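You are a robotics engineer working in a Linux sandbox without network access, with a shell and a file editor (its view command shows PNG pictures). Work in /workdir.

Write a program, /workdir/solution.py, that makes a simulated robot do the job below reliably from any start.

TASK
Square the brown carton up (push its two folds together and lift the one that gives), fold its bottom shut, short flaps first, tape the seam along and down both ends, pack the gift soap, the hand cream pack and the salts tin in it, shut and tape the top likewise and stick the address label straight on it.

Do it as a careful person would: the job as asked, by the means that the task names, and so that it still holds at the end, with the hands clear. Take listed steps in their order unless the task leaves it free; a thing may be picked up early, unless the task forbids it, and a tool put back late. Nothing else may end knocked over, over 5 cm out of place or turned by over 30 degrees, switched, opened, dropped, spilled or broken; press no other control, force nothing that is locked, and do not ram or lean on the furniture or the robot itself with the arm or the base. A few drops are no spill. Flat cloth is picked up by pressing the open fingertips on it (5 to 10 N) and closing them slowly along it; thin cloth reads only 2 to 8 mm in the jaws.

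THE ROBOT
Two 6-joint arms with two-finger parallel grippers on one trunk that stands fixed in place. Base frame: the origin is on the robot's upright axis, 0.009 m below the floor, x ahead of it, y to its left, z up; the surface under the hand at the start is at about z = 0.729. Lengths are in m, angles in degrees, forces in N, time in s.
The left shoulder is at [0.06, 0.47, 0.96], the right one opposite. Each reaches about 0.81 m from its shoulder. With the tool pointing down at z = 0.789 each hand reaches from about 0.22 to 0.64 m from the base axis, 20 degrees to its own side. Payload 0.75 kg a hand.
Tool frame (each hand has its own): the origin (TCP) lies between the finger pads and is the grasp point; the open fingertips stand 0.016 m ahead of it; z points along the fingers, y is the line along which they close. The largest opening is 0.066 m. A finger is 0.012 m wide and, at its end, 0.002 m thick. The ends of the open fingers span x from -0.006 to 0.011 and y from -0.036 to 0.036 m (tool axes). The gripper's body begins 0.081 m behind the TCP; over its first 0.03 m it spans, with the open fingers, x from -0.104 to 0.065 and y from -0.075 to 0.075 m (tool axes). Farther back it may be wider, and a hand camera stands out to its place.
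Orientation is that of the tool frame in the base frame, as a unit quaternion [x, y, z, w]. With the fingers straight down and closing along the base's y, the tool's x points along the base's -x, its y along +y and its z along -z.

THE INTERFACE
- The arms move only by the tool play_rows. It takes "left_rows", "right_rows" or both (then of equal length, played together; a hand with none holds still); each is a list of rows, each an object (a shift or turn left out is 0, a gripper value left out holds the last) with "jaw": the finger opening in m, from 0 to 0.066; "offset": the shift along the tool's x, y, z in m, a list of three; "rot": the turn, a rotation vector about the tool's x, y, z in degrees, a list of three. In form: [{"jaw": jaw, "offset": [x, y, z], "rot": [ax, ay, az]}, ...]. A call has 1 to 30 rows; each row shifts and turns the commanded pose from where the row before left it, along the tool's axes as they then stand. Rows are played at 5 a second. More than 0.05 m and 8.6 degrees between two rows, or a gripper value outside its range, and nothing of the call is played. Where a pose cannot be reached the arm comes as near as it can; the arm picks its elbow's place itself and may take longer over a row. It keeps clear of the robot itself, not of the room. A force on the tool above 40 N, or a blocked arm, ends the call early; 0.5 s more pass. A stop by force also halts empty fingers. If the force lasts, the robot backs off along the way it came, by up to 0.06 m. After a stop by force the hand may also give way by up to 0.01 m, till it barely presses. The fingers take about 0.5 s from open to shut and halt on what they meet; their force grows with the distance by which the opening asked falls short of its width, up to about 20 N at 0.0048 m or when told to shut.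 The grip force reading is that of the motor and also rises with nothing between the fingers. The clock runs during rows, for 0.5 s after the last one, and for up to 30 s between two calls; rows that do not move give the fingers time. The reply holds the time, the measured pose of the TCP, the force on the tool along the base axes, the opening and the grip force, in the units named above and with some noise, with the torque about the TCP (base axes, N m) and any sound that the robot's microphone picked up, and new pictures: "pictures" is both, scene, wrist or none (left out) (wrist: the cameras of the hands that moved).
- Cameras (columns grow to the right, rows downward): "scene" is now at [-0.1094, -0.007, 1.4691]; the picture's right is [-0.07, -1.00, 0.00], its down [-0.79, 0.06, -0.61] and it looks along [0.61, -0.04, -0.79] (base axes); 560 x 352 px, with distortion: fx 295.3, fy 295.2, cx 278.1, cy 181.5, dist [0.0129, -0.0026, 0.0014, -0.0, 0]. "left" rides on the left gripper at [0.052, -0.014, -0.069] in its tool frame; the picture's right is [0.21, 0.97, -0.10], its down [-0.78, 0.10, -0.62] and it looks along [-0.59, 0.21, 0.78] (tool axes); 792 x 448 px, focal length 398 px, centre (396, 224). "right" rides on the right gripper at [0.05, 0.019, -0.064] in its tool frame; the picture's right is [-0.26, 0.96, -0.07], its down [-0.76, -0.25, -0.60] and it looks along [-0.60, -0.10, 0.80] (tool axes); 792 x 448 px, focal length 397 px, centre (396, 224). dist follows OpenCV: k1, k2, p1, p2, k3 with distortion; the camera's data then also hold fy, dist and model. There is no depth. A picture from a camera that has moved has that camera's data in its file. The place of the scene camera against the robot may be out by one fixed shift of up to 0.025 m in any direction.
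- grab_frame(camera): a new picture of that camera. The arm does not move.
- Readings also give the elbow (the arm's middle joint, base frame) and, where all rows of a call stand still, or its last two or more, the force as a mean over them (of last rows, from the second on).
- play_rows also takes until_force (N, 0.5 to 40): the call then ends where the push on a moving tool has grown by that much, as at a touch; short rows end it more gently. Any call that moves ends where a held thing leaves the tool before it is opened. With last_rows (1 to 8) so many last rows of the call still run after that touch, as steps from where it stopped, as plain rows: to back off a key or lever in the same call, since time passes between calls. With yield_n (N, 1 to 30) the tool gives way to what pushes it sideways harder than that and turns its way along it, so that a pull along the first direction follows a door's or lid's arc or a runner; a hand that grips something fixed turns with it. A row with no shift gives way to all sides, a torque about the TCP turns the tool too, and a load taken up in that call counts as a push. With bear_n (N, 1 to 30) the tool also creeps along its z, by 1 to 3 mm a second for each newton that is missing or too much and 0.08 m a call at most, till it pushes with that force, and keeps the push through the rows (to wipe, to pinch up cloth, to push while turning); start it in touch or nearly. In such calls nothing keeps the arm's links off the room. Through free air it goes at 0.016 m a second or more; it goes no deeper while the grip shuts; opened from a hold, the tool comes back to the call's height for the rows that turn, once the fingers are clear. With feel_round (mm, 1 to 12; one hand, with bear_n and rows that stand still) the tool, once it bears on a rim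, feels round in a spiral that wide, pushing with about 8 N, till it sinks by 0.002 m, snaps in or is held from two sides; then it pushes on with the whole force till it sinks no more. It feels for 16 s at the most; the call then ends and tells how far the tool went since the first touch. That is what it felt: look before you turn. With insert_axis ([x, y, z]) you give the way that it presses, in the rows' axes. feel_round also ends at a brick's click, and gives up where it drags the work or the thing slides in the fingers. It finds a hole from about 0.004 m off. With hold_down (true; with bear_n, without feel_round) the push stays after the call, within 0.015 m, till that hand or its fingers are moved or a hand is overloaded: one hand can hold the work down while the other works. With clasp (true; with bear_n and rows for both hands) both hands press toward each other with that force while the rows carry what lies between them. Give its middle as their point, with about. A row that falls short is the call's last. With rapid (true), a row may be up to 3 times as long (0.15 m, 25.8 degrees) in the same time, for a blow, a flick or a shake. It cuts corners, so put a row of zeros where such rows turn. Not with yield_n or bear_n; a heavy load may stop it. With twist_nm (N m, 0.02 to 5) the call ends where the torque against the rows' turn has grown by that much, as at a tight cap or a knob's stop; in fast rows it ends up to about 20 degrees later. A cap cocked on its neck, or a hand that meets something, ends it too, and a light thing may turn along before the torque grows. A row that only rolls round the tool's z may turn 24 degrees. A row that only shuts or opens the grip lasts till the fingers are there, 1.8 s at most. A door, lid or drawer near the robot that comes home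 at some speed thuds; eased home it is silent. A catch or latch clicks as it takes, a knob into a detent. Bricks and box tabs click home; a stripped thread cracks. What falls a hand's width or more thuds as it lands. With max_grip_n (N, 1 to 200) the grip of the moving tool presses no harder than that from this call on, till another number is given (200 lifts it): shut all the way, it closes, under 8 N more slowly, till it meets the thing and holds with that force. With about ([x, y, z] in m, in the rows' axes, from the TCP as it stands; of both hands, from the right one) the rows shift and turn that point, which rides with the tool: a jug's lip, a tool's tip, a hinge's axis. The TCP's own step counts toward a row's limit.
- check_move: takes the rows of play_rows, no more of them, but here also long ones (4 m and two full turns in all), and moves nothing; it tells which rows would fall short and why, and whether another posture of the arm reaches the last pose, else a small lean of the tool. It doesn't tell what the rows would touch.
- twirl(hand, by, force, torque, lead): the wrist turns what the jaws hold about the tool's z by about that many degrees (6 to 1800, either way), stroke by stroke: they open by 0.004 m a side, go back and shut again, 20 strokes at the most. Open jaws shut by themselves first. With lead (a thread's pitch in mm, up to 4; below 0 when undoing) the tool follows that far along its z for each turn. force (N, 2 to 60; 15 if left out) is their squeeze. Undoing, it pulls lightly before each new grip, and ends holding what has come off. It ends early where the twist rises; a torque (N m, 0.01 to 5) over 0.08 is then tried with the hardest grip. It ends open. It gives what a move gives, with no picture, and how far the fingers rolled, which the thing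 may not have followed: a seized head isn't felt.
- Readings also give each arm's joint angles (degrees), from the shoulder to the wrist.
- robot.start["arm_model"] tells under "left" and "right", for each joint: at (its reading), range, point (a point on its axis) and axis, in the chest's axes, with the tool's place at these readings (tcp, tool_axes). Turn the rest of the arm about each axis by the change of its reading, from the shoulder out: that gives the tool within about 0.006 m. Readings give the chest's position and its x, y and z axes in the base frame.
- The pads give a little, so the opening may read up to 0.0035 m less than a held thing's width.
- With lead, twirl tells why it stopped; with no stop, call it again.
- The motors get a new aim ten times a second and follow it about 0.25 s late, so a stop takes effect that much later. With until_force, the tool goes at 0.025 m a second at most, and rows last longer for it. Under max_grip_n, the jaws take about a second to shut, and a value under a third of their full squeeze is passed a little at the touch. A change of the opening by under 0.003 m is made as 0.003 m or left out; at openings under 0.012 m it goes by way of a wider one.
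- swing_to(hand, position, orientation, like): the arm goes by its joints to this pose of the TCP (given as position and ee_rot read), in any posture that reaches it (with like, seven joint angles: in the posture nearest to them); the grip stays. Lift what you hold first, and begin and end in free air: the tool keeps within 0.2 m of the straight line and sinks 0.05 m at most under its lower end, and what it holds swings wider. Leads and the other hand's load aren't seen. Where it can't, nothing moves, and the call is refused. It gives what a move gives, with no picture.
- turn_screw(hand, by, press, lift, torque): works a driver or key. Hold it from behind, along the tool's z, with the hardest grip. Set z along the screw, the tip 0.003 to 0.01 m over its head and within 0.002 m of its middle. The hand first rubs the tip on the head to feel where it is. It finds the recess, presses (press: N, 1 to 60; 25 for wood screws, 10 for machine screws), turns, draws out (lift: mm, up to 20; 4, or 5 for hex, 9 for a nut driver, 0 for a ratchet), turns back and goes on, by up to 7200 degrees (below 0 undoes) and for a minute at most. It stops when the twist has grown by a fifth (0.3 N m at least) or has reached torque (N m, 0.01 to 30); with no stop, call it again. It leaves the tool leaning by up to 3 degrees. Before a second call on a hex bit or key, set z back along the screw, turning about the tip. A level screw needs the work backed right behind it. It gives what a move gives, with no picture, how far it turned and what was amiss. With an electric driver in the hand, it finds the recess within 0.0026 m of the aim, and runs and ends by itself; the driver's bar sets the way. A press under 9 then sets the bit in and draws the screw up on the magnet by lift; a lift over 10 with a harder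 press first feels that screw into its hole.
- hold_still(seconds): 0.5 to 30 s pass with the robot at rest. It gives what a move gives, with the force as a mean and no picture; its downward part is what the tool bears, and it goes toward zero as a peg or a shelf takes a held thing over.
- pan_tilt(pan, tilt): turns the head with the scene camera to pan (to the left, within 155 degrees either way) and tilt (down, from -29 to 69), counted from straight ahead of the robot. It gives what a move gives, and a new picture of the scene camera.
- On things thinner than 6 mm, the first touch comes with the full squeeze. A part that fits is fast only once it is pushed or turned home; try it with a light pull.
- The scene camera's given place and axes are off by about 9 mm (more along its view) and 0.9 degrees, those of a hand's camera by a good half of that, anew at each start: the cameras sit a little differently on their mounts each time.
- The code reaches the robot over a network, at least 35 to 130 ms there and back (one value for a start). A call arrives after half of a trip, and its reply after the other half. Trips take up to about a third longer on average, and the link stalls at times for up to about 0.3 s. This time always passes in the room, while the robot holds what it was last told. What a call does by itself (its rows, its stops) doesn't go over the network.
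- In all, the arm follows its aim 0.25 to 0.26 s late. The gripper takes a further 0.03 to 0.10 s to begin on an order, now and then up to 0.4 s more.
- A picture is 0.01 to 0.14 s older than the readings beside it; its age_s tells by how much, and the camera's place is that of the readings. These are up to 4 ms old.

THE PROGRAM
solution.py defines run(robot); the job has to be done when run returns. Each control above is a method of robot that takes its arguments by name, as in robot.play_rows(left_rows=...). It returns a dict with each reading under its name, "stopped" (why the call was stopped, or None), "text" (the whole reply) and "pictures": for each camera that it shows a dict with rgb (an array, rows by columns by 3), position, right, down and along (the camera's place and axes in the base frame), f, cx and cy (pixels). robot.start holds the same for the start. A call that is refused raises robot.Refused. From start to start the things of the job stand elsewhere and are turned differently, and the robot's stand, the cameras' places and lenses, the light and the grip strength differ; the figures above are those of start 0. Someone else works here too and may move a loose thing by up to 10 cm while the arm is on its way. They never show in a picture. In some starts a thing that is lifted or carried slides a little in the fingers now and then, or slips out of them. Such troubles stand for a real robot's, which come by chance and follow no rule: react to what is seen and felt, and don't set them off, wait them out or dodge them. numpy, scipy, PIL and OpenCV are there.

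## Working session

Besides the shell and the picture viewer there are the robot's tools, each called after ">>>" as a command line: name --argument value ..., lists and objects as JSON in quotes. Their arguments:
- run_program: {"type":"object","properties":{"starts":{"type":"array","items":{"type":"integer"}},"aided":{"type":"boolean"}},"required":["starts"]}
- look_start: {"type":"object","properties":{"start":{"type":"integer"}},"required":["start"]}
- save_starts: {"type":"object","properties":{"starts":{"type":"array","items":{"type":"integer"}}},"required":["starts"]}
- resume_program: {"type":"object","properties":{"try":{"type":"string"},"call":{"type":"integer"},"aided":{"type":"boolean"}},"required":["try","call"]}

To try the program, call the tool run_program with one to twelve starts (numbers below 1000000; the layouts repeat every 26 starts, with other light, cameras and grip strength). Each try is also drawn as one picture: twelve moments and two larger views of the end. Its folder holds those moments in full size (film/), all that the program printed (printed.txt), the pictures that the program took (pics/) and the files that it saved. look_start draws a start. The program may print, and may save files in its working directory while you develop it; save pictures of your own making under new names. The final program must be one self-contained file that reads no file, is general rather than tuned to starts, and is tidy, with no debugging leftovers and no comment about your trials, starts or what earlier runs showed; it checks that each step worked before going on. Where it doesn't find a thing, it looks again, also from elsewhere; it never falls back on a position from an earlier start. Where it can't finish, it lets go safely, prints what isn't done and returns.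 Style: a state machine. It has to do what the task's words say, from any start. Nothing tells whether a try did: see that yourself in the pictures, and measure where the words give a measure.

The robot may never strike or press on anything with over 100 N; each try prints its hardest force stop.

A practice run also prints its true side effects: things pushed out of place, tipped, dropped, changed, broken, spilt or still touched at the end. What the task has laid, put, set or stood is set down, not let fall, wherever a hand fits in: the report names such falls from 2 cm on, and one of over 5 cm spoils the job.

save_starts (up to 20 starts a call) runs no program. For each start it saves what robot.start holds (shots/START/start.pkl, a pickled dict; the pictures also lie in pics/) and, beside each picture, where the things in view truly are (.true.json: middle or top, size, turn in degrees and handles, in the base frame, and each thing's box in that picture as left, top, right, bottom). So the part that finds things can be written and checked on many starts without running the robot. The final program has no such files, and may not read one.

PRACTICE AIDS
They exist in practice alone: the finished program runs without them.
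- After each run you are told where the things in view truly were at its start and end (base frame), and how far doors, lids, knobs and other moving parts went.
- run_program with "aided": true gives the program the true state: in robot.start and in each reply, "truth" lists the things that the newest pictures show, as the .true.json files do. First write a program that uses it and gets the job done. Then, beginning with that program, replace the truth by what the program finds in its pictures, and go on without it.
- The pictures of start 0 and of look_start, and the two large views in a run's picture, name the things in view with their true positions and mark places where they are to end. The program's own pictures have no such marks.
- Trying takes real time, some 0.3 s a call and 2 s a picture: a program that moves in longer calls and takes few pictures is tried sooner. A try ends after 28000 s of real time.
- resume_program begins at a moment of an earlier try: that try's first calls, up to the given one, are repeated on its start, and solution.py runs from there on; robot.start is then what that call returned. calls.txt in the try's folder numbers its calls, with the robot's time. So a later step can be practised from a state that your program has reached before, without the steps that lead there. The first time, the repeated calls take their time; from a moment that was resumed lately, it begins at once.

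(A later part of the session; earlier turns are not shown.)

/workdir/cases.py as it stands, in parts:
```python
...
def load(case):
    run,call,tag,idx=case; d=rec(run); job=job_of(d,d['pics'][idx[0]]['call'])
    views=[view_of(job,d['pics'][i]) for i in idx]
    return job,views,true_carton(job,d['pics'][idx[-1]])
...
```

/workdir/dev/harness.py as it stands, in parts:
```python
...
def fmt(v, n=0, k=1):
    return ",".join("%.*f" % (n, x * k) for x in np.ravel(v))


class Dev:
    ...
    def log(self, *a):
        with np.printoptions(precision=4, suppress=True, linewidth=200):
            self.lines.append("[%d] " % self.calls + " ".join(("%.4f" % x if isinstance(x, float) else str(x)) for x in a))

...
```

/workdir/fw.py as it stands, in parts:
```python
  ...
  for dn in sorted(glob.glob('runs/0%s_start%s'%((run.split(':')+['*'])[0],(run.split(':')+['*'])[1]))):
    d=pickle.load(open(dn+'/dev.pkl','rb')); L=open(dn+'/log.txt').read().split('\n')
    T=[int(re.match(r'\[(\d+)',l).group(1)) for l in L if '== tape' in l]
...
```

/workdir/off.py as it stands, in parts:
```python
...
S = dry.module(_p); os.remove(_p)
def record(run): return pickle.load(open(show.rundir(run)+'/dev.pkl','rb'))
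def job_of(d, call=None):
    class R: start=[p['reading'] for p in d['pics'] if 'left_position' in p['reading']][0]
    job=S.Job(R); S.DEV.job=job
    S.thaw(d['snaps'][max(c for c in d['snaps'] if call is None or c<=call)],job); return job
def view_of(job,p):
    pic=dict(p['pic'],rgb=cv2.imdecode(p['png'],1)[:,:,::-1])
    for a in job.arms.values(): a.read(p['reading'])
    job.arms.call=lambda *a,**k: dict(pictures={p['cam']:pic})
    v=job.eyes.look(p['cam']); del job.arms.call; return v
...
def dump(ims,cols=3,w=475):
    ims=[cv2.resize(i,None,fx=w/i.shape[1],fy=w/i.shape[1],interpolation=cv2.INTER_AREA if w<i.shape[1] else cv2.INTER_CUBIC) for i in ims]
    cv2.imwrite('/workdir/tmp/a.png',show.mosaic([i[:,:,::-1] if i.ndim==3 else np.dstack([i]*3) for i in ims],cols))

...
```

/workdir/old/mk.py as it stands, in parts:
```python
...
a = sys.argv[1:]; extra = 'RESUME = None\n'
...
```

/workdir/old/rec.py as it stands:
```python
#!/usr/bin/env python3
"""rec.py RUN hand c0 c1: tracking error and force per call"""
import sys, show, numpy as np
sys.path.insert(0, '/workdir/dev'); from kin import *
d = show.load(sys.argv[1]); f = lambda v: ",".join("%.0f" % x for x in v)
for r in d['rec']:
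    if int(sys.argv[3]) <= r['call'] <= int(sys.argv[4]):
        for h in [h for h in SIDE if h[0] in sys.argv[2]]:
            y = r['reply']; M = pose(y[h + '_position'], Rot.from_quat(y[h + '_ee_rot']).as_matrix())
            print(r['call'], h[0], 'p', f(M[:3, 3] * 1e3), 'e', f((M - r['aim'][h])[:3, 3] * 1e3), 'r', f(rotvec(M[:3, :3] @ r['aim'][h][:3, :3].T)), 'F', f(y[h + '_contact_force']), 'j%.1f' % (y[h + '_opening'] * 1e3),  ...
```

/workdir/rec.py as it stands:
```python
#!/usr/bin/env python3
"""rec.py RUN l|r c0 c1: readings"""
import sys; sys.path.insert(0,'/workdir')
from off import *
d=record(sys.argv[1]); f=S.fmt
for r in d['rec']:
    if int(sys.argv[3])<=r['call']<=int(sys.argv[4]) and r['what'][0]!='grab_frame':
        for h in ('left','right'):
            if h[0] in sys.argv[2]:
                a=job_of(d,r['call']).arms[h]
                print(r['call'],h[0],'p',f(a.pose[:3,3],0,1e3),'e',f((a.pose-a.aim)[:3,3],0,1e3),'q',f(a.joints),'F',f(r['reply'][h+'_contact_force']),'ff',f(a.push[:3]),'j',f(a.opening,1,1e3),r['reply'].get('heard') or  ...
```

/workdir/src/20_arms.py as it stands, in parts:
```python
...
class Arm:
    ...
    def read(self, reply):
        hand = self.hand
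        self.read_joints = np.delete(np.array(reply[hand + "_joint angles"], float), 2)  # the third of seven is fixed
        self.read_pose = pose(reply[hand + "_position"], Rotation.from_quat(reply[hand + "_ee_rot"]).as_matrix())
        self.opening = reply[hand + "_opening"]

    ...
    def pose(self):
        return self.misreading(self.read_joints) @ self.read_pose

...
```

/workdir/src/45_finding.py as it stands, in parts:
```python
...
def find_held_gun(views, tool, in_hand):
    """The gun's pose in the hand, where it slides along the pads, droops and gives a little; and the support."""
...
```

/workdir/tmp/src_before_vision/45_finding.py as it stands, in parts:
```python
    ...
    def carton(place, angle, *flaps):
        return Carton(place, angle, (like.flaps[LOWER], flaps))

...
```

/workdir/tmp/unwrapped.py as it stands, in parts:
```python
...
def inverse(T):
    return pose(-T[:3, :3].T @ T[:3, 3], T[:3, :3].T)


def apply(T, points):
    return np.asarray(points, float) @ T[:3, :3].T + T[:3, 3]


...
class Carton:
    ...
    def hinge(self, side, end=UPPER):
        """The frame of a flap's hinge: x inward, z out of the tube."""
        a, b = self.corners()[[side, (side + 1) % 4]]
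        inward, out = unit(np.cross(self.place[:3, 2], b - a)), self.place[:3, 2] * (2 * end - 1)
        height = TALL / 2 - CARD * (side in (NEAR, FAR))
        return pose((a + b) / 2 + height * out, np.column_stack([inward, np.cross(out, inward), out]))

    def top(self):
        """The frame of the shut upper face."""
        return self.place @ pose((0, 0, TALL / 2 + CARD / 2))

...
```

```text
truly, at the start (base frame, m): brown carton middle [0.431, 0.143, 0.718], turned -101.0 degrees; gift soap middle [0.48, 0.373, 0.737], turned -151.0 degrees; brown carton inside top [0.387, 0.151, 0.795], turned -101.0 degrees; hand cream pack middle [0.434, 0.428, 0.739], turned -137.0 degrees; salts tin middle [0.391, 0.481, 0.744], turned -116.0 degrees; address label middle [0.482, -0.368, 0.8], turned -93.0 degrees; brown carton back bottom flap middle [0.316, 0.012, 0.728], turned to 0.0 degrees (shut 90.0, open 0.0); brown carton back wall middle [0.404, -0.004, 0.728], turned to 178.0 degrees (shut 90.0, open 0.0); order tray middle [0.44, 0.438, 0.723], turned 38.0 degrees; brown carton front bottom flap middle [0.344, 0.16, 0.718], turned to 0.0 degrees (shut 90.0, open 0.0); brown carton back top flap middle [0.491, -0.021, 0.728], turned to 0.0 degrees (shut 90.0, open 0.0); brown carton left bottom flap middle [0.354, 0.193, 0.725], turned to 0.0 degrees (shut 90.0, open 0.0); brown carton left wall middle [0.438, 0.178, 0.725], turned to 2.0 degrees (shut 90.0, open 0.0); brown carton front top flap middle [0.519, 0.127, 0.718], turned to 0.0 degrees (shut 90.0, open 0.0); red tape gun middle [0.482, -0.222, 0.754], turned -3.0 degrees; carton leaflet middle [0.71, 0.435, 0.849], turned -86.0 degrees
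truly, at the end (base frame, m): brown carton middle [0.424, 0.072, 0.769], turned -26.0 degrees; address label middle [0.387, -0.028, 0.822], turned -117.0 degrees; brown carton left top flap middle [0.327, 0.036, 0.816], turned to 89.9 degrees (shut 90.0, open 0.0); brown carton front top flap middle [0.407, 0.038, 0.82], turned to 90.2 degrees (shut 90.0, open 0.0); brown carton back top flap middle [0.378, -0.034, 0.82], turned to 90.2 degrees (shut 90.0, open 0.0); brown carton left wall middle [0.292, 0.051, 0.769], turned to 87.5 degrees (shut 90.0, open 0.0); brown carton back wall middle [0.361, -0.068, 0.769], turned to 92.5 degrees (shut 90.0, open 0.0); label feeder middle [0.508, -0.369, 0.762], turned -93.0 degrees; red tape gun middle [0.48, -0.224, 0.754], turned 1.0 degrees; tape board middle [0.48, -0.298, 0.721], turned -93.0 degrees; order tray middle [0.44, 0.438, 0.723], turned 38.0 degrees; brown carton right top flap middle [0.458, -0.032, 0.816], turned to 89.9 degrees (shut 90.0, open 0.0); brown carton right wall middle [0.493, -0.048, 0.769], turned to 87.5 degrees (shut 90.0, open 0.0); brown carton back bottom flap middle [0.378, -0.034, 0.718], turned to 90.0 degrees (shut 90.0, open 0.0)
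truly, parts that move: brown carton back bottom flap turns from 90 (shut) to 0 (open) degrees: 0 at the start, -7 to 90.3 on the way, 90 at the end; brown carton back wall turns from 90 (shut) to 0 (open) degrees: 178 at the start, 45 to 178 on the way, 92.5 at the end; brown carton front bottom flap turns from 90 (shut) to 0 (open) degrees: 0 at the start, 0 to 90.3 on the way, 90 at the end; brown carton back top flap turns from 90 (shut) to 0 (open) degrees: 0 at the start, -1.2 to 90.3 on the way, 90.2 at the end; brown carton left bottom flap turns from 90 (shut) to 0 (open) degrees: 0 at the start, 0 to 145.2 on the way, 89.8 at the end; brown carton left wall turns from 90 (shut) to 0 (open) degrees: 2 at the start, 2 to 135 on the way, 87.5 at the end; brown carton front top flap turns from 90 (shut) to 0 (open) degrees: 0 at the start, -0.3 to 90.3 on the way, 90.2 at the end; brown carton left top flap turns from 90 (shut) to 0 (open) degrees: 0 at the start, 0 to 127.6 on the way, 89.9 at the end

start 135: the program ran to its end; ended at 1175 s after 751 calls; force stops 0; side effects: none; picture: runs/093_start135/film.png
truly, at the start (base frame, m): brown carton middle [0.402, 0.048, 0.716], turned -101.0 degrees; gift soap middle [0.486, 0.334, 0.734], turned -88.0 degrees; brown carton inside top [0.358, 0.056, 0.793], turned -101.0 degrees; hand cream pack middle [0.37, 0.352, 0.736], turned -81.0 degrees; salts tin middle [0.312, 0.325, 0.741], turned -119.0 degrees; address label middle [0.43, -0.434, 0.798], turned -96.0 degrees; order tray middle [0.392, 0.347, 0.72], turned 92.0 degrees; brown carton back wall middle [0.375, -0.099, 0.725], turned to 178.0 degrees (shut 90.0, open 0.0); brown carton back bottom flap middle [0.287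, -0.083, 0.725], turned to 0.0 degrees (shut 90.0, open 0.0); brown carton back top flap middle [0.462, -0.115, 0.725], turned to 0.0 degrees (shut 90.0, open 0.0); brown carton front bottom flap middle [0.315, 0.065, 0.716], turned to 0.0 degrees (shut 90.0, open 0.0); brown carton left wall middle [0.408, 0.083, 0.723], turned to 2.0 degrees (shut 90.0, open 0.0); brown carton left bottom flap middle [0.325, 0.098, 0.723], turned to 0.0 degrees (shut 90.0, open 0.0); brown carton front top flap middle [0.489, 0.032, 0.716], turned to 0.0 degrees (shut 90.0, open 0.0); brown carton left top flap middle [0.492, 0.067, 0.723], turned to 0.0 degrees (shut 90.0, open 0.0); carton leaflet middle [0.674, 0.369, 0.847], turned -88.0 degrees
truly, at the end (base frame, m): brown carton middle [0.42, 0.059, 0.767], turned -24.0 degrees; address label middle [0.385, -0.043, 0.819], turned -112.0 degrees; brown carton left top flap middle [0.325, 0.019, 0.814], turned to 89.9 degrees (shut 90.0, open 0.0); order tray middle [0.392, 0.347, 0.72], turned 92.0 degrees; red tape gun middle [0.439, -0.289, 0.751], turned -4.0 degrees; brown carton front top flap middle [0.404, 0.024, 0.817], turned to 90.2 degrees (shut 90.0, open 0.0); label feeder middle [0.456, -0.437, 0.76], turned -96.0 degrees; brown carton back top flap middle [0.378, -0.049, 0.817], turned to 90.2 degrees (shut 90.0, open 0.0); tape board middle [0.432, -0.364, 0.718], turned -96.0 degrees; brown carton left wall middle [0.289, 0.034, 0.767], turned to 87.4 degrees (shut 90.0, open 0.0); brown carton back wall middle [0.363, -0.083, 0.767], turned to 92.6 degrees (shut 90.0, open 0.0); brown carton right top flap middle [0.458, -0.044, 0.814], turned to 89.9 degrees (shut 90.0, open 0.0); brown carton right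 wall middle [0.493, -0.058, 0.767], turned to 87.4 degrees (shut 90.0, open 0.0); brown carton back bottom flap middle [0.378, -0.049, 0.716], turned to 90.0 degrees (shut 90.0, open 0.0); carton leaflet middle [0.674, 0.369, 0.847], turned -88.0 degrees
truly, parts that move: brown carton back wall turns from 90 (shut) to 0 (open) degrees: 178 at the start, 45 to 178 on the way, 92.6 at the end; brown carton back bottom flap turns from 90 (shut) to 0 (open) degrees: 0 at the start, -4 to 90.3 on the way, 90 at the end; brown carton back top flap turns from 90 (shut) to 0 (open) degrees: 0 at the start, -1.4 to 90.3 on the way, 90.2 at the end; brown carton front bottom flap turns from 90 (shut) to 0 (open) degrees: 0 at the start, 0 to 90.3 on the way, 90 at the end; brown carton left wall turns from 90 (shut) to 0 (open) degrees: 2 at the start, 2 to 135 on the way, 87.4 at the end; brown carton left bottom flap turns from 90 (shut) to 0 (open) degrees: 0 at the start, 0 to 144.8 on the way, 89.8 at the end; brown carton front top flap turns from 90 (shut) to 0 (open) degrees: 0 at the start, 0 to 90.3 on the way, 90.2 at the end; brown carton left top flap turns from 90 (shut) to 0 (open) degrees: 0 at the start, 0 to 127.6 on the way, 89.9 at the end

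start 136: the program ran to its end; ended at 1119 s after 751 calls; force stops 0; side effects: none; picture: runs/093_start136/film.png
truly, at the start (base frame, m): brown carton middle [0.425, 0.067, 0.725], turned -88.0 degrees; gift soap middle [0.527, 0.392, 0.745], turned -29.0 degrees; brown carton inside top [0.38, 0.066, 0.802], turned -88.0 degrees; hand cream pack middle [0.502, 0.33, 0.747], turned -36.0 degrees; salts tin middle [0.436, 0.286, 0.751], turned -50.0 degrees; address label middle [0.47, -0.418, 0.806], turned -86.0 degrees; brown carton back bottom flap middle [0.341, -0.085, 0.734], turned to 0.0 degrees (shut 90.0, open 0.0); brown carton back wall middle [0.429, -0.082, 0.734], turned to 178.0 degrees (shut 90.0, open 0.0); brown carton front bottom flap middle [0.336, 0.065, 0.725], turned to 0.0 degrees (shut 90.0, open 0.0); brown carton left bottom flap middle [0.339, 0.1, 0.732], turned to 0.0 degrees (shut 90.0, open 0.0); brown carton left wall middle [0.424, 0.102, 0.732], turned to 2.0 degrees (shut 90.0, open 0.0); brown carton back top flap middle [0.518, -0.08, 0.734], turned to 0.0 degrees (shut 90.0, open 0.0); brown carton front top flap middle [0.513, 0.07, 0.725], turned to 0.0 degrees (shut 90.0, open 0.0); brown carton left top flap middle [0.509, 0.105, 0.732], turned to 0.0 degrees (shut 90.0, open 0.0); order tray middle [0.496, 0.343, 0.73], turned 134.0 degrees; red tape gun middle [0.453, -0.273, 0.76], turned 4.0 degrees
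truly, at the end (base frame, m): brown carton middle [0.429, 0.053, 0.776], turned -27.0 degrees; address label middle [0.39, -0.047, 0.828], turned -116.0 degrees; brown carton left top flap middle [0.332, 0.018, 0.823], turned to 89.9 degrees (shut 90.0, open 0.0); brown carton front top flap middle [0.412, 0.019, 0.826], turned to 90.2 degrees (shut 90.0, open 0.0); brown carton back top flap middle [0.383, -0.053, 0.826], turned to 90.2 degrees (shut 90.0, open 0.0); red tape gun middle [0.464, -0.27, 0.76], turned 6.0 degrees; brown carton left wall middle [0.297, 0.033, 0.776], turned to 87.4 degrees (shut 90.0, open 0.0); brown carton back wall middle [0.366, -0.087, 0.776], turned to 92.6 degrees (shut 90.0, open 0.0); tape board middle [0.46, -0.348, 0.727], turned -86.0 degrees; label feeder middle [0.496, -0.416, 0.769], turned -86.0 degrees; order tray middle [0.496, 0.343, 0.73], turned 134.0 degrees; brown carton right top flap middle [0.462, -0.051, 0.823], turned to 89.9 degrees (shut 90.0, open 0.0); brown carton right wall middle [0.497, -0.067, 0.776], turned to 87.4 degrees (shut 90.0, open 0.0)
truly, parts that move: brown carton back bottom flap turns from 90 (shut) to 0 (open) degrees: 0 at the start, -5.4 to 90.3 on the way, 90 at the end; brown carton back wall turns from 90 (shut) to 0 (open) degrees: 178 at the start, 45 to 178 on the way, 92.6 at the end; brown carton front bottom flap turns from 90 (shut) to 0 (open) degrees: 0 at the start, -0.1 to 90.3 on the way, 90 at the end; brown carton left bottom flap turns from 90 (shut) to 0 (open) degrees: 0 at the start, 0 to 145.2 on the way, 89.8 at the end; brown carton left wall turns from 90 (shut) to 0 (open) degrees: 2 at the start, 2 to 135 on the way, 87.4 at the end; brown carton back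 top flap turns from 90 (shut) to 0 (open) degrees: 0 at the start, -3.2 to 90.3 on the way, 90.2 at the end; brown carton front top flap turns from 90 (shut) to 0 (open) degrees: 0 at the start, 0 to 90.3 on the way, 90.2 at the end; brown carton left top flap turns from 90 (shut) to 0 (open) degrees: 0 at the start, 0 to 126.9 on the way, 89.9 at the end

start 137: the program ran to its end; ended at 1220 s after 774 calls; force stops 0; side effects: none; picture: runs/093_start137/film.png
truly, at the start (base frame, m): brown carton middle [0.464, 0.043, 0.718], turned -86.0 degrees; gift soap middle [0.418, 0.239, 0.737], turned -161.0 degrees; brown carton inside top [0.42, 0.04, 0.795], turned -86.0 degrees; hand cream pack middle [0.37, 0.306, 0.738], turned -147.0 degrees; salts tin middle [0.331, 0.403, 0.743], turned -54.0 degrees; address label middle [0.542, -0.44, 0.8], turned -86.0 degrees; order tray middle [0.38, 0.322, 0.723], turned 22.0 degrees; brown carton left wall middle [0.462, 0.078, 0.725], turned to 2.0 degrees (shut 90.0, open 0.0); brown carton left bottom flap middle [0.377, 0.072, 0.725], turned to 0.0 degrees (shut 90.0, open 0.0); brown carton back bottom flap middle [0.386, -0.113, 0.728], turned to 0.0 degrees (shut 90.0, open 0.0); carton leaflet middle [0.704, 0.288, 0.849], turned -85.0 degrees; brown carton left top flap middle [0.547, 0.083, 0.725], turned to 0.0 degrees (shut 90.0, open 0.0); brown carton front bottom flap middle [0.376, 0.037, 0.718], turned to 0.0 degrees (shut 90.0, open 0.0); brown carton front top flap middle [0.553, 0.048, 0.718], turned to 0.0 degrees (shut 90.0, open 0.0); brown carton back wall middle [0.474, -0.107, 0.728], turned to 178.0 degrees (shut 90.0, open 0.0); brown carton back top flap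 middle [0.563, -0.101, 0.728], turned to 0.0 degrees (shut 90.0, open 0.0)
truly, at the end (base frame, m): brown carton middle [0.418, 0.053, 0.769], turned -27.0 degrees; address label middle [0.38, -0.05, 0.822], turned -116.0 degrees; order tray middle [0.38, 0.322, 0.723], turned 22.0 degrees; brown carton left top flap middle [0.321, 0.017, 0.816], turned to 89.9 degrees (shut 90.0, open 0.0); brown carton back top flap middle [0.372, -0.054, 0.82], turned to 90.2 degrees (shut 90.0, open 0.0); brown carton front top flap middle [0.401, 0.018, 0.82], turned to 90.2 degrees (shut 90.0, open 0.0); brown carton back wall middle [0.355, -0.088, 0.769], turned to 92.6 degrees (shut 90.0, open 0.0); brown carton left wall middle [0.286, 0.032, 0.769], turned to 87.4 degrees (shut 90.0, open 0.0); brown carton right top flap middle [0.452, -0.052, 0.816], turned to 89.9 degrees (shut 90.0, open 0.0); red tape gun middle [0.527, -0.291, 0.754], turned 6.0 degrees; tape board middle [0.531, -0.37, 0.721], turned -86.0 degrees; brown carton right wall middle [0.487, -0.068, 0.769], turned to 87.4 degrees (shut 90.0, open 0.0); label feeder middle [0.568, -0.438, 0.762], turned -86.0 degrees; brown carton back bottom flap middle [0.372, -0.053, 0.718], turned to 90.0 degrees (shut 90.0, open 0.0)
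truly, parts that move: brown carton left wall turns from 90 (shut) to 0 (open) degrees: 2 at the start, 2 to 135 on the way, 87.4 at the end; brown carton left bottom flap turns from 90 (shut) to 0 (open) degrees: 0 at the start, 0 to 145.6 on the way, 89.7 at the end; brown carton back bottom flap turns from 90 (shut) to 0 (open) degrees: 0 at the start, -5.8 to 90.3 on the way, 90 at the end; brown carton left top flap turns from 90 (shut) to 0 (open) degrees: 0 at the start, 0 to 127.4 on the way, 89.9 at the end; brown carton front bottom flap turns from 90 (shut) to 0 (open) degrees: 0 at the start, 0 to 90.3 on the way, 90 at the end; brown carton front top flap turns from 90 (shut) to 0 (open) degrees: 0 at the start, 0 to 90.3 on the way, 90.2 at the end; brown carton back wall turns from 90 (shut) to 0 (open) degrees: 178 at the start, 45 to 178 on the way, 92.6 at the end; brown carton back top flap turns from 90 (shut) to 0 (open) degrees: 0 at the start, -1.3 to 90.3 on the way, 90.2 at the end

start 138: the program ran to its end; ended at 1222 s after 785 calls; force stops 0; side effects: none; picture: runs/093_start138/film.png
truly, at the start (base frame, m): brown carton middle [0.4, 0.066, 0.721], turned -102.0 degrees; gift soap middle [0.568, 0.361, 0.741], turned -28.0 degrees; brown carton inside top [0.356, 0.076, 0.798], turned -102.0 degrees; hand cream pack middle [0.489, 0.373, 0.742], turned -104.0 degrees; salts tin middle [0.412, 0.334, 0.748], turned 90.0 degrees; address label middle [0.425, -0.439, 0.803], turned -97.0 degrees; brown carton back wall middle [0.368, -0.08, 0.73], turned to 178.0 degrees (shut 90.0, open 0.0); brown carton back bottom flap middle [0.281, -0.061, 0.73], turned to 0.0 degrees (shut 90.0, open 0.0);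 brown carton back top flap middle [0.455, -0.099, 0.73], turned to 0.0 degrees (shut 90.0, open 0.0); brown carton front bottom flap middle [0.313, 0.085, 0.721], turned to 0.0 degrees (shut 90.0, open 0.0); brown carton left wall middle [0.407, 0.1, 0.728], turned to 2.0 degrees (shut 90.0, open 0.0); brown carton left bottom flap middle [0.324, 0.119, 0.728], turned to 0.0 degrees (shut 90.0, open 0.0); brown carton front top flap middle [0.486, 0.047, 0.721], turned to 0.0 degrees (shut 90.0, open 0.0); order tray middle [0.49, 0.369, 0.725], turned 95.0 degrees; brown carton left top flap middle [0.49, 0.082, 0.728], turned to 0.0 degrees (shut 90.0, open 0.0); red tape gun middle [0.436, -0.294, 0.757], turned -7.0 degrees
truly, at the end (base frame, m): brown carton middle [0.431, 0.053, 0.772], turned -27.0 degrees; address label middle [0.393, -0.045, 0.825], turned -115.0 degrees; red tape gun middle [0.433, -0.294, 0.757], turned 0.0 degrees; brown carton left top flap middle [0.334, 0.017, 0.819], turned to 89.9 degrees (shut 90.0, open 0.0); brown carton back top flap middle [0.385, -0.053, 0.823], turned to 90.2 degrees (shut 90.0, open 0.0); label feeder middle [0.45, -0.442, 0.765], turned -97.0 degrees; tape board middle [0.428, -0.369, 0.724], turned -97.0 degrees; brown carton front top flap middle [0.414, 0.019, 0.823], turned to 90.2 degrees (shut 90.0, open 0.0); brown carton back wall middle [0.368, -0.088, 0.772], turned to 92.6 degrees (shut 90.0, open 0.0); brown carton left wall middle [0.299, 0.032, 0.772], turned to 87.4 degrees (shut 90.0, open 0.0); brown carton right top flap middle [0.465, -0.052, 0.819], turned to 89.9 degrees (shut 90.0, open 0.0); order tray middle [0.49, 0.369, 0.725], turned 95.0 degrees; brown carton right wall middle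 [0.5, -0.067, 0.772], turned to 87.4 degrees (shut 90.0, open 0.0)
truly, parts that move: brown carton back wall turns from 90 (shut) to 0 (open) degrees: 178 at the start, 45 to 178 on the way, 92.6 at the end; brown carton back bottom flap turns from 90 (shut) to 0 (open) degrees: 0 at the start, -3.5 to 90.3 on the way, 90 at the end; brown carton back top flap turns from 90 (shut) to 0 (open) degrees: 0 at the start, -1.8 to 90.3 on the way, 90.2 at the end; brown carton front bottom flap turns from 90 (shut) to 0 (open) degrees: 0 at the start, 0 to 90.3 on the way, 90 at the end; brown carton left wall turns from 90 (shut) to 0 (open) degrees: 2 at the start, 2 to 135 on the way, 87.4 at the end; brown carton left bottom flap turns from 90 (shut) to 0 (open) degrees: 0 at the start, 0 to 146.9 on the way, 89.8 at the end; brown carton front top flap turns from 90 (shut) to 0 (open) degrees: 0 at the start, 0 to 90.3 on the way, 90.2 at the end; brown carton left top flap turns from 90 (shut) to 0 (open) degrees: 0 at the start, 0 to 124.9 on the way, 89.9 at the end
take_good: stopped in row 6 (left hand): the held thing left the tool; the commanded pose is now the measured one

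start 139: the program ran to its end; ended at 1159 s after 759 calls; force stops 0; side effects: none; picture: runs/093_start139/film.png
truly, at the start (base frame, m): brown carton middle [0.427, 0.105, 0.718], turned -81.0 degrees; gift soap middle [0.428, 0.485, 0.736], turned 48.0 degrees; brown carton inside top [0.383, 0.098, 0.795], turned -81.0 degrees; hand cream pack middle [0.486, 0.41, 0.738], turned 15.0 degrees; salts tin middle [0.465, 0.345, 0.744], turned 7.0 degrees; address label middle [0.512, -0.41, 0.799], turned -92.0 degrees; brown carton back bottom flap middle [0.362, -0.056, 0.727], turned to 0.0 degrees (shut 90.0, open 0.0); brown carton front bottom flap middle [0.339, 0.092, 0.718], turned to 0.0 degrees (shut 90.0, open 0.0); brown carton back wall middle [0.45, -0.043, 0.727], turned to 178.0 degrees (shut 90.0, open 0.0); brown carton left bottom flap middle [0.337, 0.127, 0.724], turned to 0.0 degrees (shut 90.0, open 0.0); order tray middle [0.465, 0.421, 0.722], turned -159.0 degrees; brown carton left wall middle [0.421, 0.14, 0.724], turned to 2.0 degrees (shut 90.0, open 0.0); brown carton back top flap middle [0.537, -0.029, 0.727], turned to 0.0 degrees (shut 90.0, open 0.0); brown carton front top flap middle [0.514, 0.119, 0.718], turned to 0.0 degrees (shut 90.0, open 0.0); brown carton left top flap middle [0.505, 0.153, 0.724], turned to 0.0 degrees (shut 90.0, open 0.0); red tape gun middle [0.51, -0.265, 0.753], turned -2.0 degrees
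truly, at the end (base frame, m): brown carton middle [0.416, 0.056, 0.769], turned -25.0 degrees; address label middle [0.381, -0.044, 0.821], turned -114.0 degrees; brown carton back top flap middle [0.373, -0.052, 0.819], turned to 90.2 degrees (shut 90.0, open 0.0); brown carton left top flap middle [0.321, 0.017, 0.815], turned to 89.9 degrees (shut 90.0, open 0.0); brown carton back wall middle [0.357, -0.086, 0.769], turned to 92.6 degrees (shut 90.0, open 0.0); brown carton front top flap middle [0.4, 0.021, 0.819], turned to 90.2 degrees (shut 90.0, open 0.0); brown carton left wall middle [0.285, 0.032, 0.769], turned to 87.4 degrees (shut 90.0, open 0.0); brown carton right top flap middle [0.453, -0.048, 0.815], turned to 89.9 degrees (shut 90.0, open 0.0); red tape gun middle [0.513, -0.265, 0.753], turned 3.0 degrees; tape board middle [0.509, -0.34, 0.72], turned -92.0 degrees; label feeder middle [0.538, -0.411, 0.762], turned -92.0 degrees; order tray middle [0.465, 0.421, 0.722], turned -159.0 degrees; brown carton right wall middle [0.488, -0.063, 0.769], turned to 87.4 degrees (shut 90.0, open 0.0)
truly, parts that move: brown carton back bottom flap turns from 90 (shut) to 0 (open) degrees: 0 at the start, -5.3 to 90.3 on the way, 90 at the end; brown carton front bottom flap turns from 90 (shut) to 0 (open) degrees: 0 at the start, -0.1 to 90.3 on the way, 90 at the end; brown carton back wall turns from 90 (shut) to 0 (open) degrees: 178 at the start, 45 to 178 on the way, 92.6 at the end; brown carton left bottom flap turns from 90 (shut) to 0 (open) degrees: 0 at the start, 0 to 144.5 on the way, 89.8 at the end; brown carton left wall turns from 90 (shut) to 0 (open) degrees: 2 at the start, 2 to 135 on the way, 87.4 at the end; brown carton back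 top flap turns from 90 (shut) to 0 (open) degrees: 0 at the start, -4.4 to 90.3 on the way, 90.2 at the end; brown carton front top flap turns from 90 (shut) to 0 (open) degrees: 0 at the start, -0.1 to 90.3 on the way, 90.2 at the end; brown carton left top flap turns from 90 (shut) to 0 (open) degrees: 0 at the start, 0 to 124.2 on the way, 89.9 at the end
```

```bash
cd /workdir && ./ev 93 | cut -c1-330; ./py fw.py 93 | cut -c1-120
```

```text
128:   
129: take_good: stopped in row 6 (left hand): the held thing left the tool; the commanded pose ;take_good: stopped in row 6 (left hand): the held thing left the tool; the commanded pose ;  check_goods:3 take_good:5 
130: put_good: stopped in row 11 (left hand): the held thing left the tool; the commanded pose ;take_gun: stopped in row 4 (right hand): the held thing left the tool; the commanded pose ; [380] heard thud; put_good:4 take_good:4 take_gun:4 
131:   
132:   
133:   
134:   
135:   
136:   
137:   
138: take_good: stopped in row 6 (left hand): the held thing left the tool; the commanded pose ;  take_good:4 
139:   
093:128 219 ['0.0000'] 0:7,-28 4:2,-27 6:2,-30 6:-3,-21r 6:2,-39r 6:1,-27r
093:128 541 ['0.0000'] 0:6,-29 4:2,-31 6:1,-31r 6:3,-39 6:2,-29r
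093:129 221 ['0.0000'] 0:6,-27 4:-0,-32 6:-1,-31 6:-1,-24 7:-4,-26 7:-4,-23 8:-4,-27 8:2,-44r 8:-5,-26r
093:129 603 ['0.0000'] 0:5,-25 4:-1,-30 6:-1,-31r 6:-2,-35 6:-1,-43r 6:-2,-31r
093:130 220 ['0.0000'] 0:6,-29 4:-2,-28 6:-1,-31r 6:-1,-40r 6:-1,-26r
093:130 607 ['0.0000'] 0:6,-24 4:0,-34 6:-2,-36r 6:-2,-33 6:-2,-43r 6:-3,-45 6:-5,-43 6:-5,-25
093:131 220 ['0.0000'] 0:5,-28 4:1,-27 6:0,-27r 6:1,-40r 6:-1,-30r
093:131 537 ['0.0000'] 0:5,-27 4:0,-32 6:0,-32r 6:-0,-34 6:0,-41r 6:0,-33r
093:132 222 ['0.0000'] 0:6,-28 4:1,-29 6:-3,-28r 6:-4,-41r 6:-3,-27r
093:132 549 ['0.0000'] 0:6,-28 4:1,-27 6:-3,-28r 6:-3,-34 6:-3,-40r 6:1,-35r
093:133 221 ['0.0000'] 0:7,-28 4:2,-28 6:-4,-27r 6:-3,-41r 6:-3,-26r
093:133 544 ['0.0000'] 0:6,-29 4:1,-31r 6:0,-31 6:0,-36 6:-0,-40r 6:0,-32r
093:134 221 ['0.0000'] 0:5,-27 4:3,-28 6:2,-30r 6:3,-42r 6:-4,-26r
093:134 539 ['0.0000'] 0:4,-25 4:3,-30 6:4,-36r 6:5,-41r 6:1,-29r
093:135 217 ['0.0000'] 0:6,-27 4:2,-27 6:-1,-28r 6:-0,-38r 6:-1,-27r
093:135 546 ['0.0000'] 0:6,-25 4:2,-30 6:2,-33r 6:2,-42r 6:-2,-27r
093:136 220 ['0.0000'] 0:7,-29 4:3,-28 6:3,-29r 6:3,-40r 6:3,-30r
093:136 538 ['0.0000'] 0:7,-29 4:2,-31 6:1,-32r 6:2,-41r 6:3,-30r
093:137 220 ['0.0000'] 0:7,-28 4:2,-27 6:2,-30r 6:-3,-38r 6:-3,-27r
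093:137 553 ['0.0000'] 0:5,-29 4:2,-31 6:3,-32 6:3,-23r 6:3,-30 6:3,-37 6:3,-42r 6:3,-35r
093:138 221 ['0.0000'] 0:6,-29 4:1,-28 6:2,-28r 6:1,-41r 6:-3,-27r
093:138 573 ['0.0000'] 0:8,-24 4:3,-31 6:2,-31r 6:2,-40r 6:2,-29r
093:139 220 ['0.0000'] 0:4,-27 4:2,-27 6:1,-30r 6:4,-42r 6:-0,-28r
093:139 544 ['0.0000'] 0:7,-27 4:3,-33 6:2,-35r 6:2,-33 6:-1,-40r 6:-1,-34r
```

View /workdir/tmp/a.png

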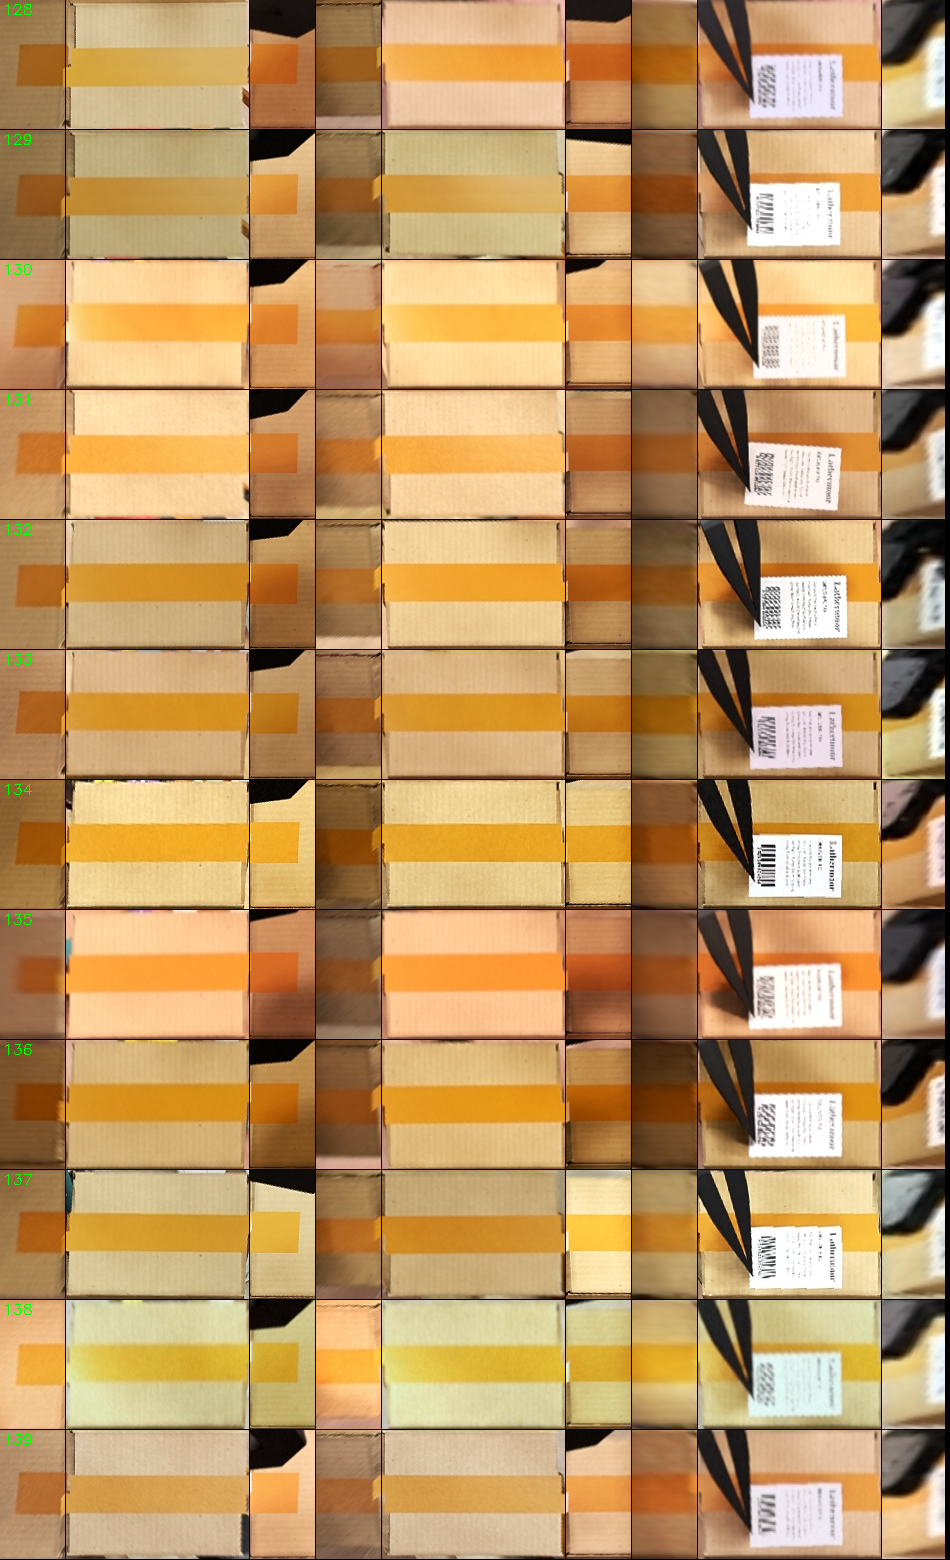

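View /workdir/tmp/b.png

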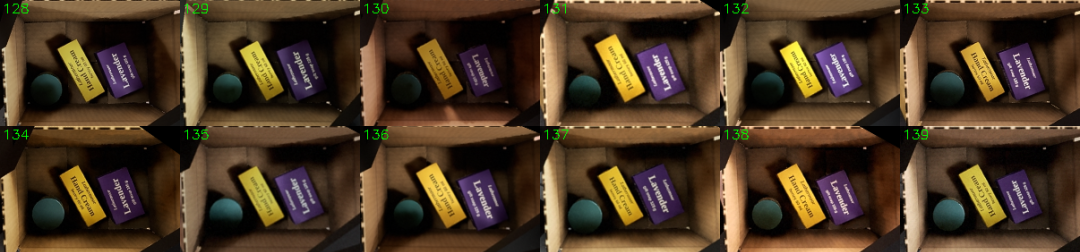

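```bash
cd /workdir && ./rec.py 93:129 r 226 265 | cut -c1-120; ./rec.py 93:129 l 225 226 | cut -c1-120; cat > tmp/fw2.py <<'P'
from off import *
import glob,re
rows=[]
for dn in sorted(glob.glob('runs/09[0-3]_start*')):
    if '090_start117' in dn: continue
    d=pickle.load(open(dn+'/dev.pkl','rb')); L=open(dn+'/log.txt').read().split('\n')
    T=[int(re.match(r'\[(\d+)',l).group(1)) for l in L if '== tape' in l]
    R={r['call']:r for r in d['rec']}
    for t in T:
        P=[p for p in d['pics'] if t+5<p['call']<t+70 and p['tag']=='tape']; j0=None
        for p,q in zip(P,P[1:]):
            if p['cam']!='right' or q['cam']!='scene': continue
            job=job_of(d,p['call']); a=job.arms['right']; top=job.carton.top()
            f=top[:3,:3].T@(a.push[:3]-3.5*S.EZ)
            w=(S.LONG/2+S.CARD+S.ROLLER_RADIUS)*S.EX
            rigid=S.apply(S.inverse(top)@a.pose@job.gun_in_hand,S.ROLLER)-w
            if f[0]>-1: j0=a.opening; continue
            vs=[view_of(job,p),view_of(job,q)]
            for v in vs: v.hidden[:]=0
            held,s=S.find_held_gun(vs,a.pose,job.gun_in_hand)
            G=S.inverse(top)@a.pose@held
            r=S.apply(G,S.ROLLER)-w
            rip='rip' in str(R[p['call']-1]['reply'].get('heard'))
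            n=(S.inverse(top)@job.carton.hinge(S.FAR))[:3,0]
            rows.append((dn[5:].replace('_start',':'),p['call']-1,-f[0],rip,r*1e3,rigid*1e3,(a.opening-j0)*1e3,np.degrees(G[:3,2]@n),np.degrees(np.arctan2(G[0,0],-G[2,0])),np.degrees(G[2,2])))
            if rip: break
pickle.dump(rows,open('tmp/fw2.pkl','wb'))
for r in rows:
    if r[2]>5 and not r[3] or r[3] and (r[2]<5 or r[2]>6.2): print(r[0],r[1],'f%.1f'%r[2],'RIP' if r[3] else '   ',S.fmt(r[4]),'rigid',S.fmt(r[5]),'dj %.1f skew %.1f tilt %.1f roll %.1f'%r[6:])
for name,sel in (('4 no',lambda r:r[2]<5 and not r[3]),('6 rip',lambda r:5<r[2]<6.2 and r[3])):
    A=np.array([[*r[4],*r[5],*r[6:]] for r in rows if sel(r)]); print(name,len(A)); print(np.round(np.percentile(A,[0,10,50,90,100],axis=0),1))
P
./py tmp/fw2.py 2>&1 | cut -c1-130
```

```text
226 r p 533,-74,1072 e 2,-1,5 q 34,23,70,27,42,-47 F 0,-1,2 ff 0,0,4 j 21.8  
227 r p 526,-69,1058 e 3,0,-3 q 35,23,72,27,41,-47 F 18,11,-3 ff 0,0,4 j 21.8  
230 r p 522,-66,1056 e 2,-0,-3 q 36,23,72,27,41,-48 F -3,-3,-6 ff 0,0,4 j 21.8  
233 r p 518,-63,1051 e 3,1,-8 q 36,23,73,26,41,-46 F 22,11,-3 ff -4,2,4 j 21.8  
236 r p 515,-62,1051 e 1,2,-8 q 36,23,73,27,41,-47 F 23,12,-3 ff -5,2,4 j 22.1  
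239 r p 512,-62,1059 e -2,2,-11 q 36,22,72,26,43,-45 F 9,1,-12 ff -6,3,4 j 22.4  
242 r p 512,-62,1057 e -1,3,-5 q 36,22,72,27,42,-45 F 22,10,-1 ff -6,3,4 j 22.4  
245 r p 509,-62,1059 e -3,6,-11 q 36,22,72,27,43,-45 F 12,2,-11 ff -7,3,4 j 22.8  
248 r p 507,-63,1057 e -4,8,-5 q 36,21,74,28,42,-46 F 21,10,-1 ff -7,3,4 j 23.1  
251 r p 505,-65,1041 e -5,8,-8 q 36,21,77,30,39,-47 F 22,12,-1 ff -7,3,4 j 23.1 rip 
254 r p 504,-65,1058 e -6,9,-6 q 36,21,75,29,42,-46 F 10,1,-12 ff -7,3,6 j 23.1 rip 
257 r p 503,-65,1067 e -6,9,-5 q 36,20,74,28,43,-45 F 10,2,-13 ff -7,3,6 j 23.1  
260 r p 503,-65,1076 e -6,10,-6 q 36,20,72,27,45,-45 F 9,1,-13 ff -7,3,6 j 23.1 rip 
263 r p 515,-78,1108 e 2,-1,-1 q 35,20,66,23,50,-43 F -6,-4,-7 ff 0,0,4 j 21.8  
226 l p 319,20,920 e 2,1,1 q 55,17,103,27,27,-41 F 5,-3,12 ff 0,0,-10 j 54.4  
090:120 589 f4.0 RIP 2,-3,-38 rigid -3,-2,-38 dj 0.2 skew 2.1 tilt 9.4 roll 0.4
090:123 587 f4.0 RIP 0,0,-33 rigid -0,0,-32 dj 0.0 skew 3.1 tilt 8.3 roll 0.3
090:124 243 f6.0     0,-1,-39 rigid -16,-1,-37 dj 1.1 skew -0.5 tilt 10.6 roll 0.3
090:124 585 f6.0     -1,6,-32 rigid -16,7,-32 dj 0.8 skew 1.4 tilt 11.2 roll -0.2
090:127 252 f6.0     -3,4,-34 rigid -16,4,-34 dj 1.2 skew -2.3 tilt 9.3 roll 0.5
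091:106 249 f4.0 RIP 2,-1,-34 rigid -1,-2,-34 dj 0.0 skew -2.4 tilt 7.8 roll 0.2
091:106 577 f4.0 RIP 2,0,-33 rigid -0,-1,-33 dj 0.0 skew 2.6 tilt 8.1 roll -0.0
091:117 568 f6.0     2,3,-35 rigid -12,5,-33 dj 0.8 skew 1.4 tilt 10.7 roll 0.4
091:127 251 f6.0     -1,6,-34 rigid -18,5,-33 dj 1.2 skew -2.3 tilt 10.7 roll -0.4
091:127 254 f6.0     -4,1,-39 rigid -19,1,-39 dj 1.2 skew -2.4 tilt 9.7 roll 0.0
091:127 589 f6.0     1,0,-37 rigid -14,2,-36 dj 0.9 skew 2.4 tilt 10.9 roll 0.8
091:127 592 f6.0     1,0,-41 rigid -17,3,-39 dj 0.9 skew 2.6 tilt 11.3 roll 0.7
091:127 733 f6.0     2,2,-38 rigid -14,3,-36 dj 0.9 skew 1.9 tilt 11.1 roll 0.8
091:127 736 f6.0     -3,0,-40 rigid -15,4,-39 dj 1.2 skew 2.0 tilt 9.2 roll 1.0
091:127 880 f6.0     -2,1,-33 rigid -16,2,-33 dj 1.2 skew 2.0 tilt 9.5 roll 0.5
091:127 883 f6.0     -2,1,-39 rigid -17,3,-38 dj 1.2 skew 2.1 tilt 9.8 roll 0.2
091:58 235 f6.0     -6,-0,-31 rigid -17,3,-33 dj 0.9 skew -1.5 tilt 8.9 roll 0.5
091:58 580 f4.0 RIP 1,-2,-36 rigid -3,-2,-36 dj 0.3 skew 2.4 tilt 8.8 roll 0.5
092:127 586 f6.0     1,2,-30 rigid -16,4,-28 dj 0.9 skew 2.0 tilt 11.7 roll 0.7
092:127 589 f6.5 RIP -3,0,-22 rigid -19,1,-21 dj 1.2 skew 2.0 tilt 10.2 roll 0.7
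093:128 234 f6.0     2,5,-30 rigid -15,3,-28 dj 0.7 skew -1.4 tilt 11.3 roll -1.0
093:128 237 f6.5 RIP -3,-3,-21 rigid -19,-2,-20 dj 1.0 skew -2.0 tilt 9.5 roll 0.6
093:129 236 f6.0     -1,1,-31 rigid -6,1,-31 dj 0.3 skew -1.9 tilt 8.0 roll -0.2
093:129 239 f6.5     -1,1,-24 rigid -11,-2,-22 dj 0.6 skew -1.9 tilt 9.0 roll -0.8
093:129 242 f7.0     -4,5,-26 rigid -12,-0,-25 dj 0.6 skew -1.9 tilt 7.1 roll -1.6
093:129 245 f7.5     -4,4,-23 rigid -16,-2,-22 dj 1.0 skew -1.5 tilt 8.5 roll -1.9
093:129 248 f8.0     -4,3,-27 rigid -21,-2,-25 dj 1.3 skew -1.5 tilt 8.8 roll -2.2
093:129 251 f8.0 RIP 2,1,-44 rigid -21,-5,-41 dj 1.3 skew -1.2 tilt 12.0 roll -2.1
093:133 556 f4.0 RIP 1,-1,-31 rigid -3,-0,-30 dj 0.0 skew 1.7 tilt 8.6 roll 0.4
093:137 568 f6.0     3,3,-32 rigid -14,2,-30 dj 0.9 skew 0.7 tilt 11.6 roll -0.4
093:137 571 f6.5 RIP 3,-1,-23 rigid -18,-3,-21 dj 1.3 skew 0.4 tilt 12.4 roll -0.1
4 no 55
[[ -5.   -3.9 -40.1  -6.9  -3.1 -38.9   0.   -3.1   6.8  -1.7]
 [ -1.5  -1.  -37.   -5.4  -1.8 -36.4   0.   -2.2   7.4  -0.4]
 [  1.3   0.4 -32.4  -2.8  -0.1 -32.2   0.1  -0.8   8.3   0.1]
 [  2.6   2.3 -27.5   0.3   1.7 -26.8   0.3   3.1   9.2   0.6]
 [  3.3   5.3 -26.6   1.3   3.8 -25.9   0.4   3.5   9.6   1.2]]
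6 rip 51
[[ -5.5  -1.5 -43.5 -19.7  -4.1 -41.2   0.   -3.5   7.8  -1.6]
 [ -2.7  -0.9 -38.5 -17.7  -2.3 -37.7   0.   -2.3   8.2  -1. ]
 [  0.4   1.4 -33.9 -10.2   1.5 -32.5   0.4  -0.4   9.6  -0.1]
 [  2.7   3.5 -28.1  -5.    3.1 -27.2   1.2   2.7  11.7   0.7]
 [  4.2   4.9 -26.8  -4.2   4.8 -25.3   1.5   3.3  12.1   1.2]]
```

```bash
cd /workdir && ./mk.py --final && wc solution.py && awk 'length>120' solution.py | head; grep -n "DEV\|#D\|pickle\|open(" solution.py | head; python3 -m pyflakes solution.py 2>&1 | head
```

```text
  1981  11953 101677 solution.py
    """The gun's place, turned and shifted as far as it takes to keep the wrist off its stop and the hand off the trunk."""
python3.13: No module named pyflakes
```

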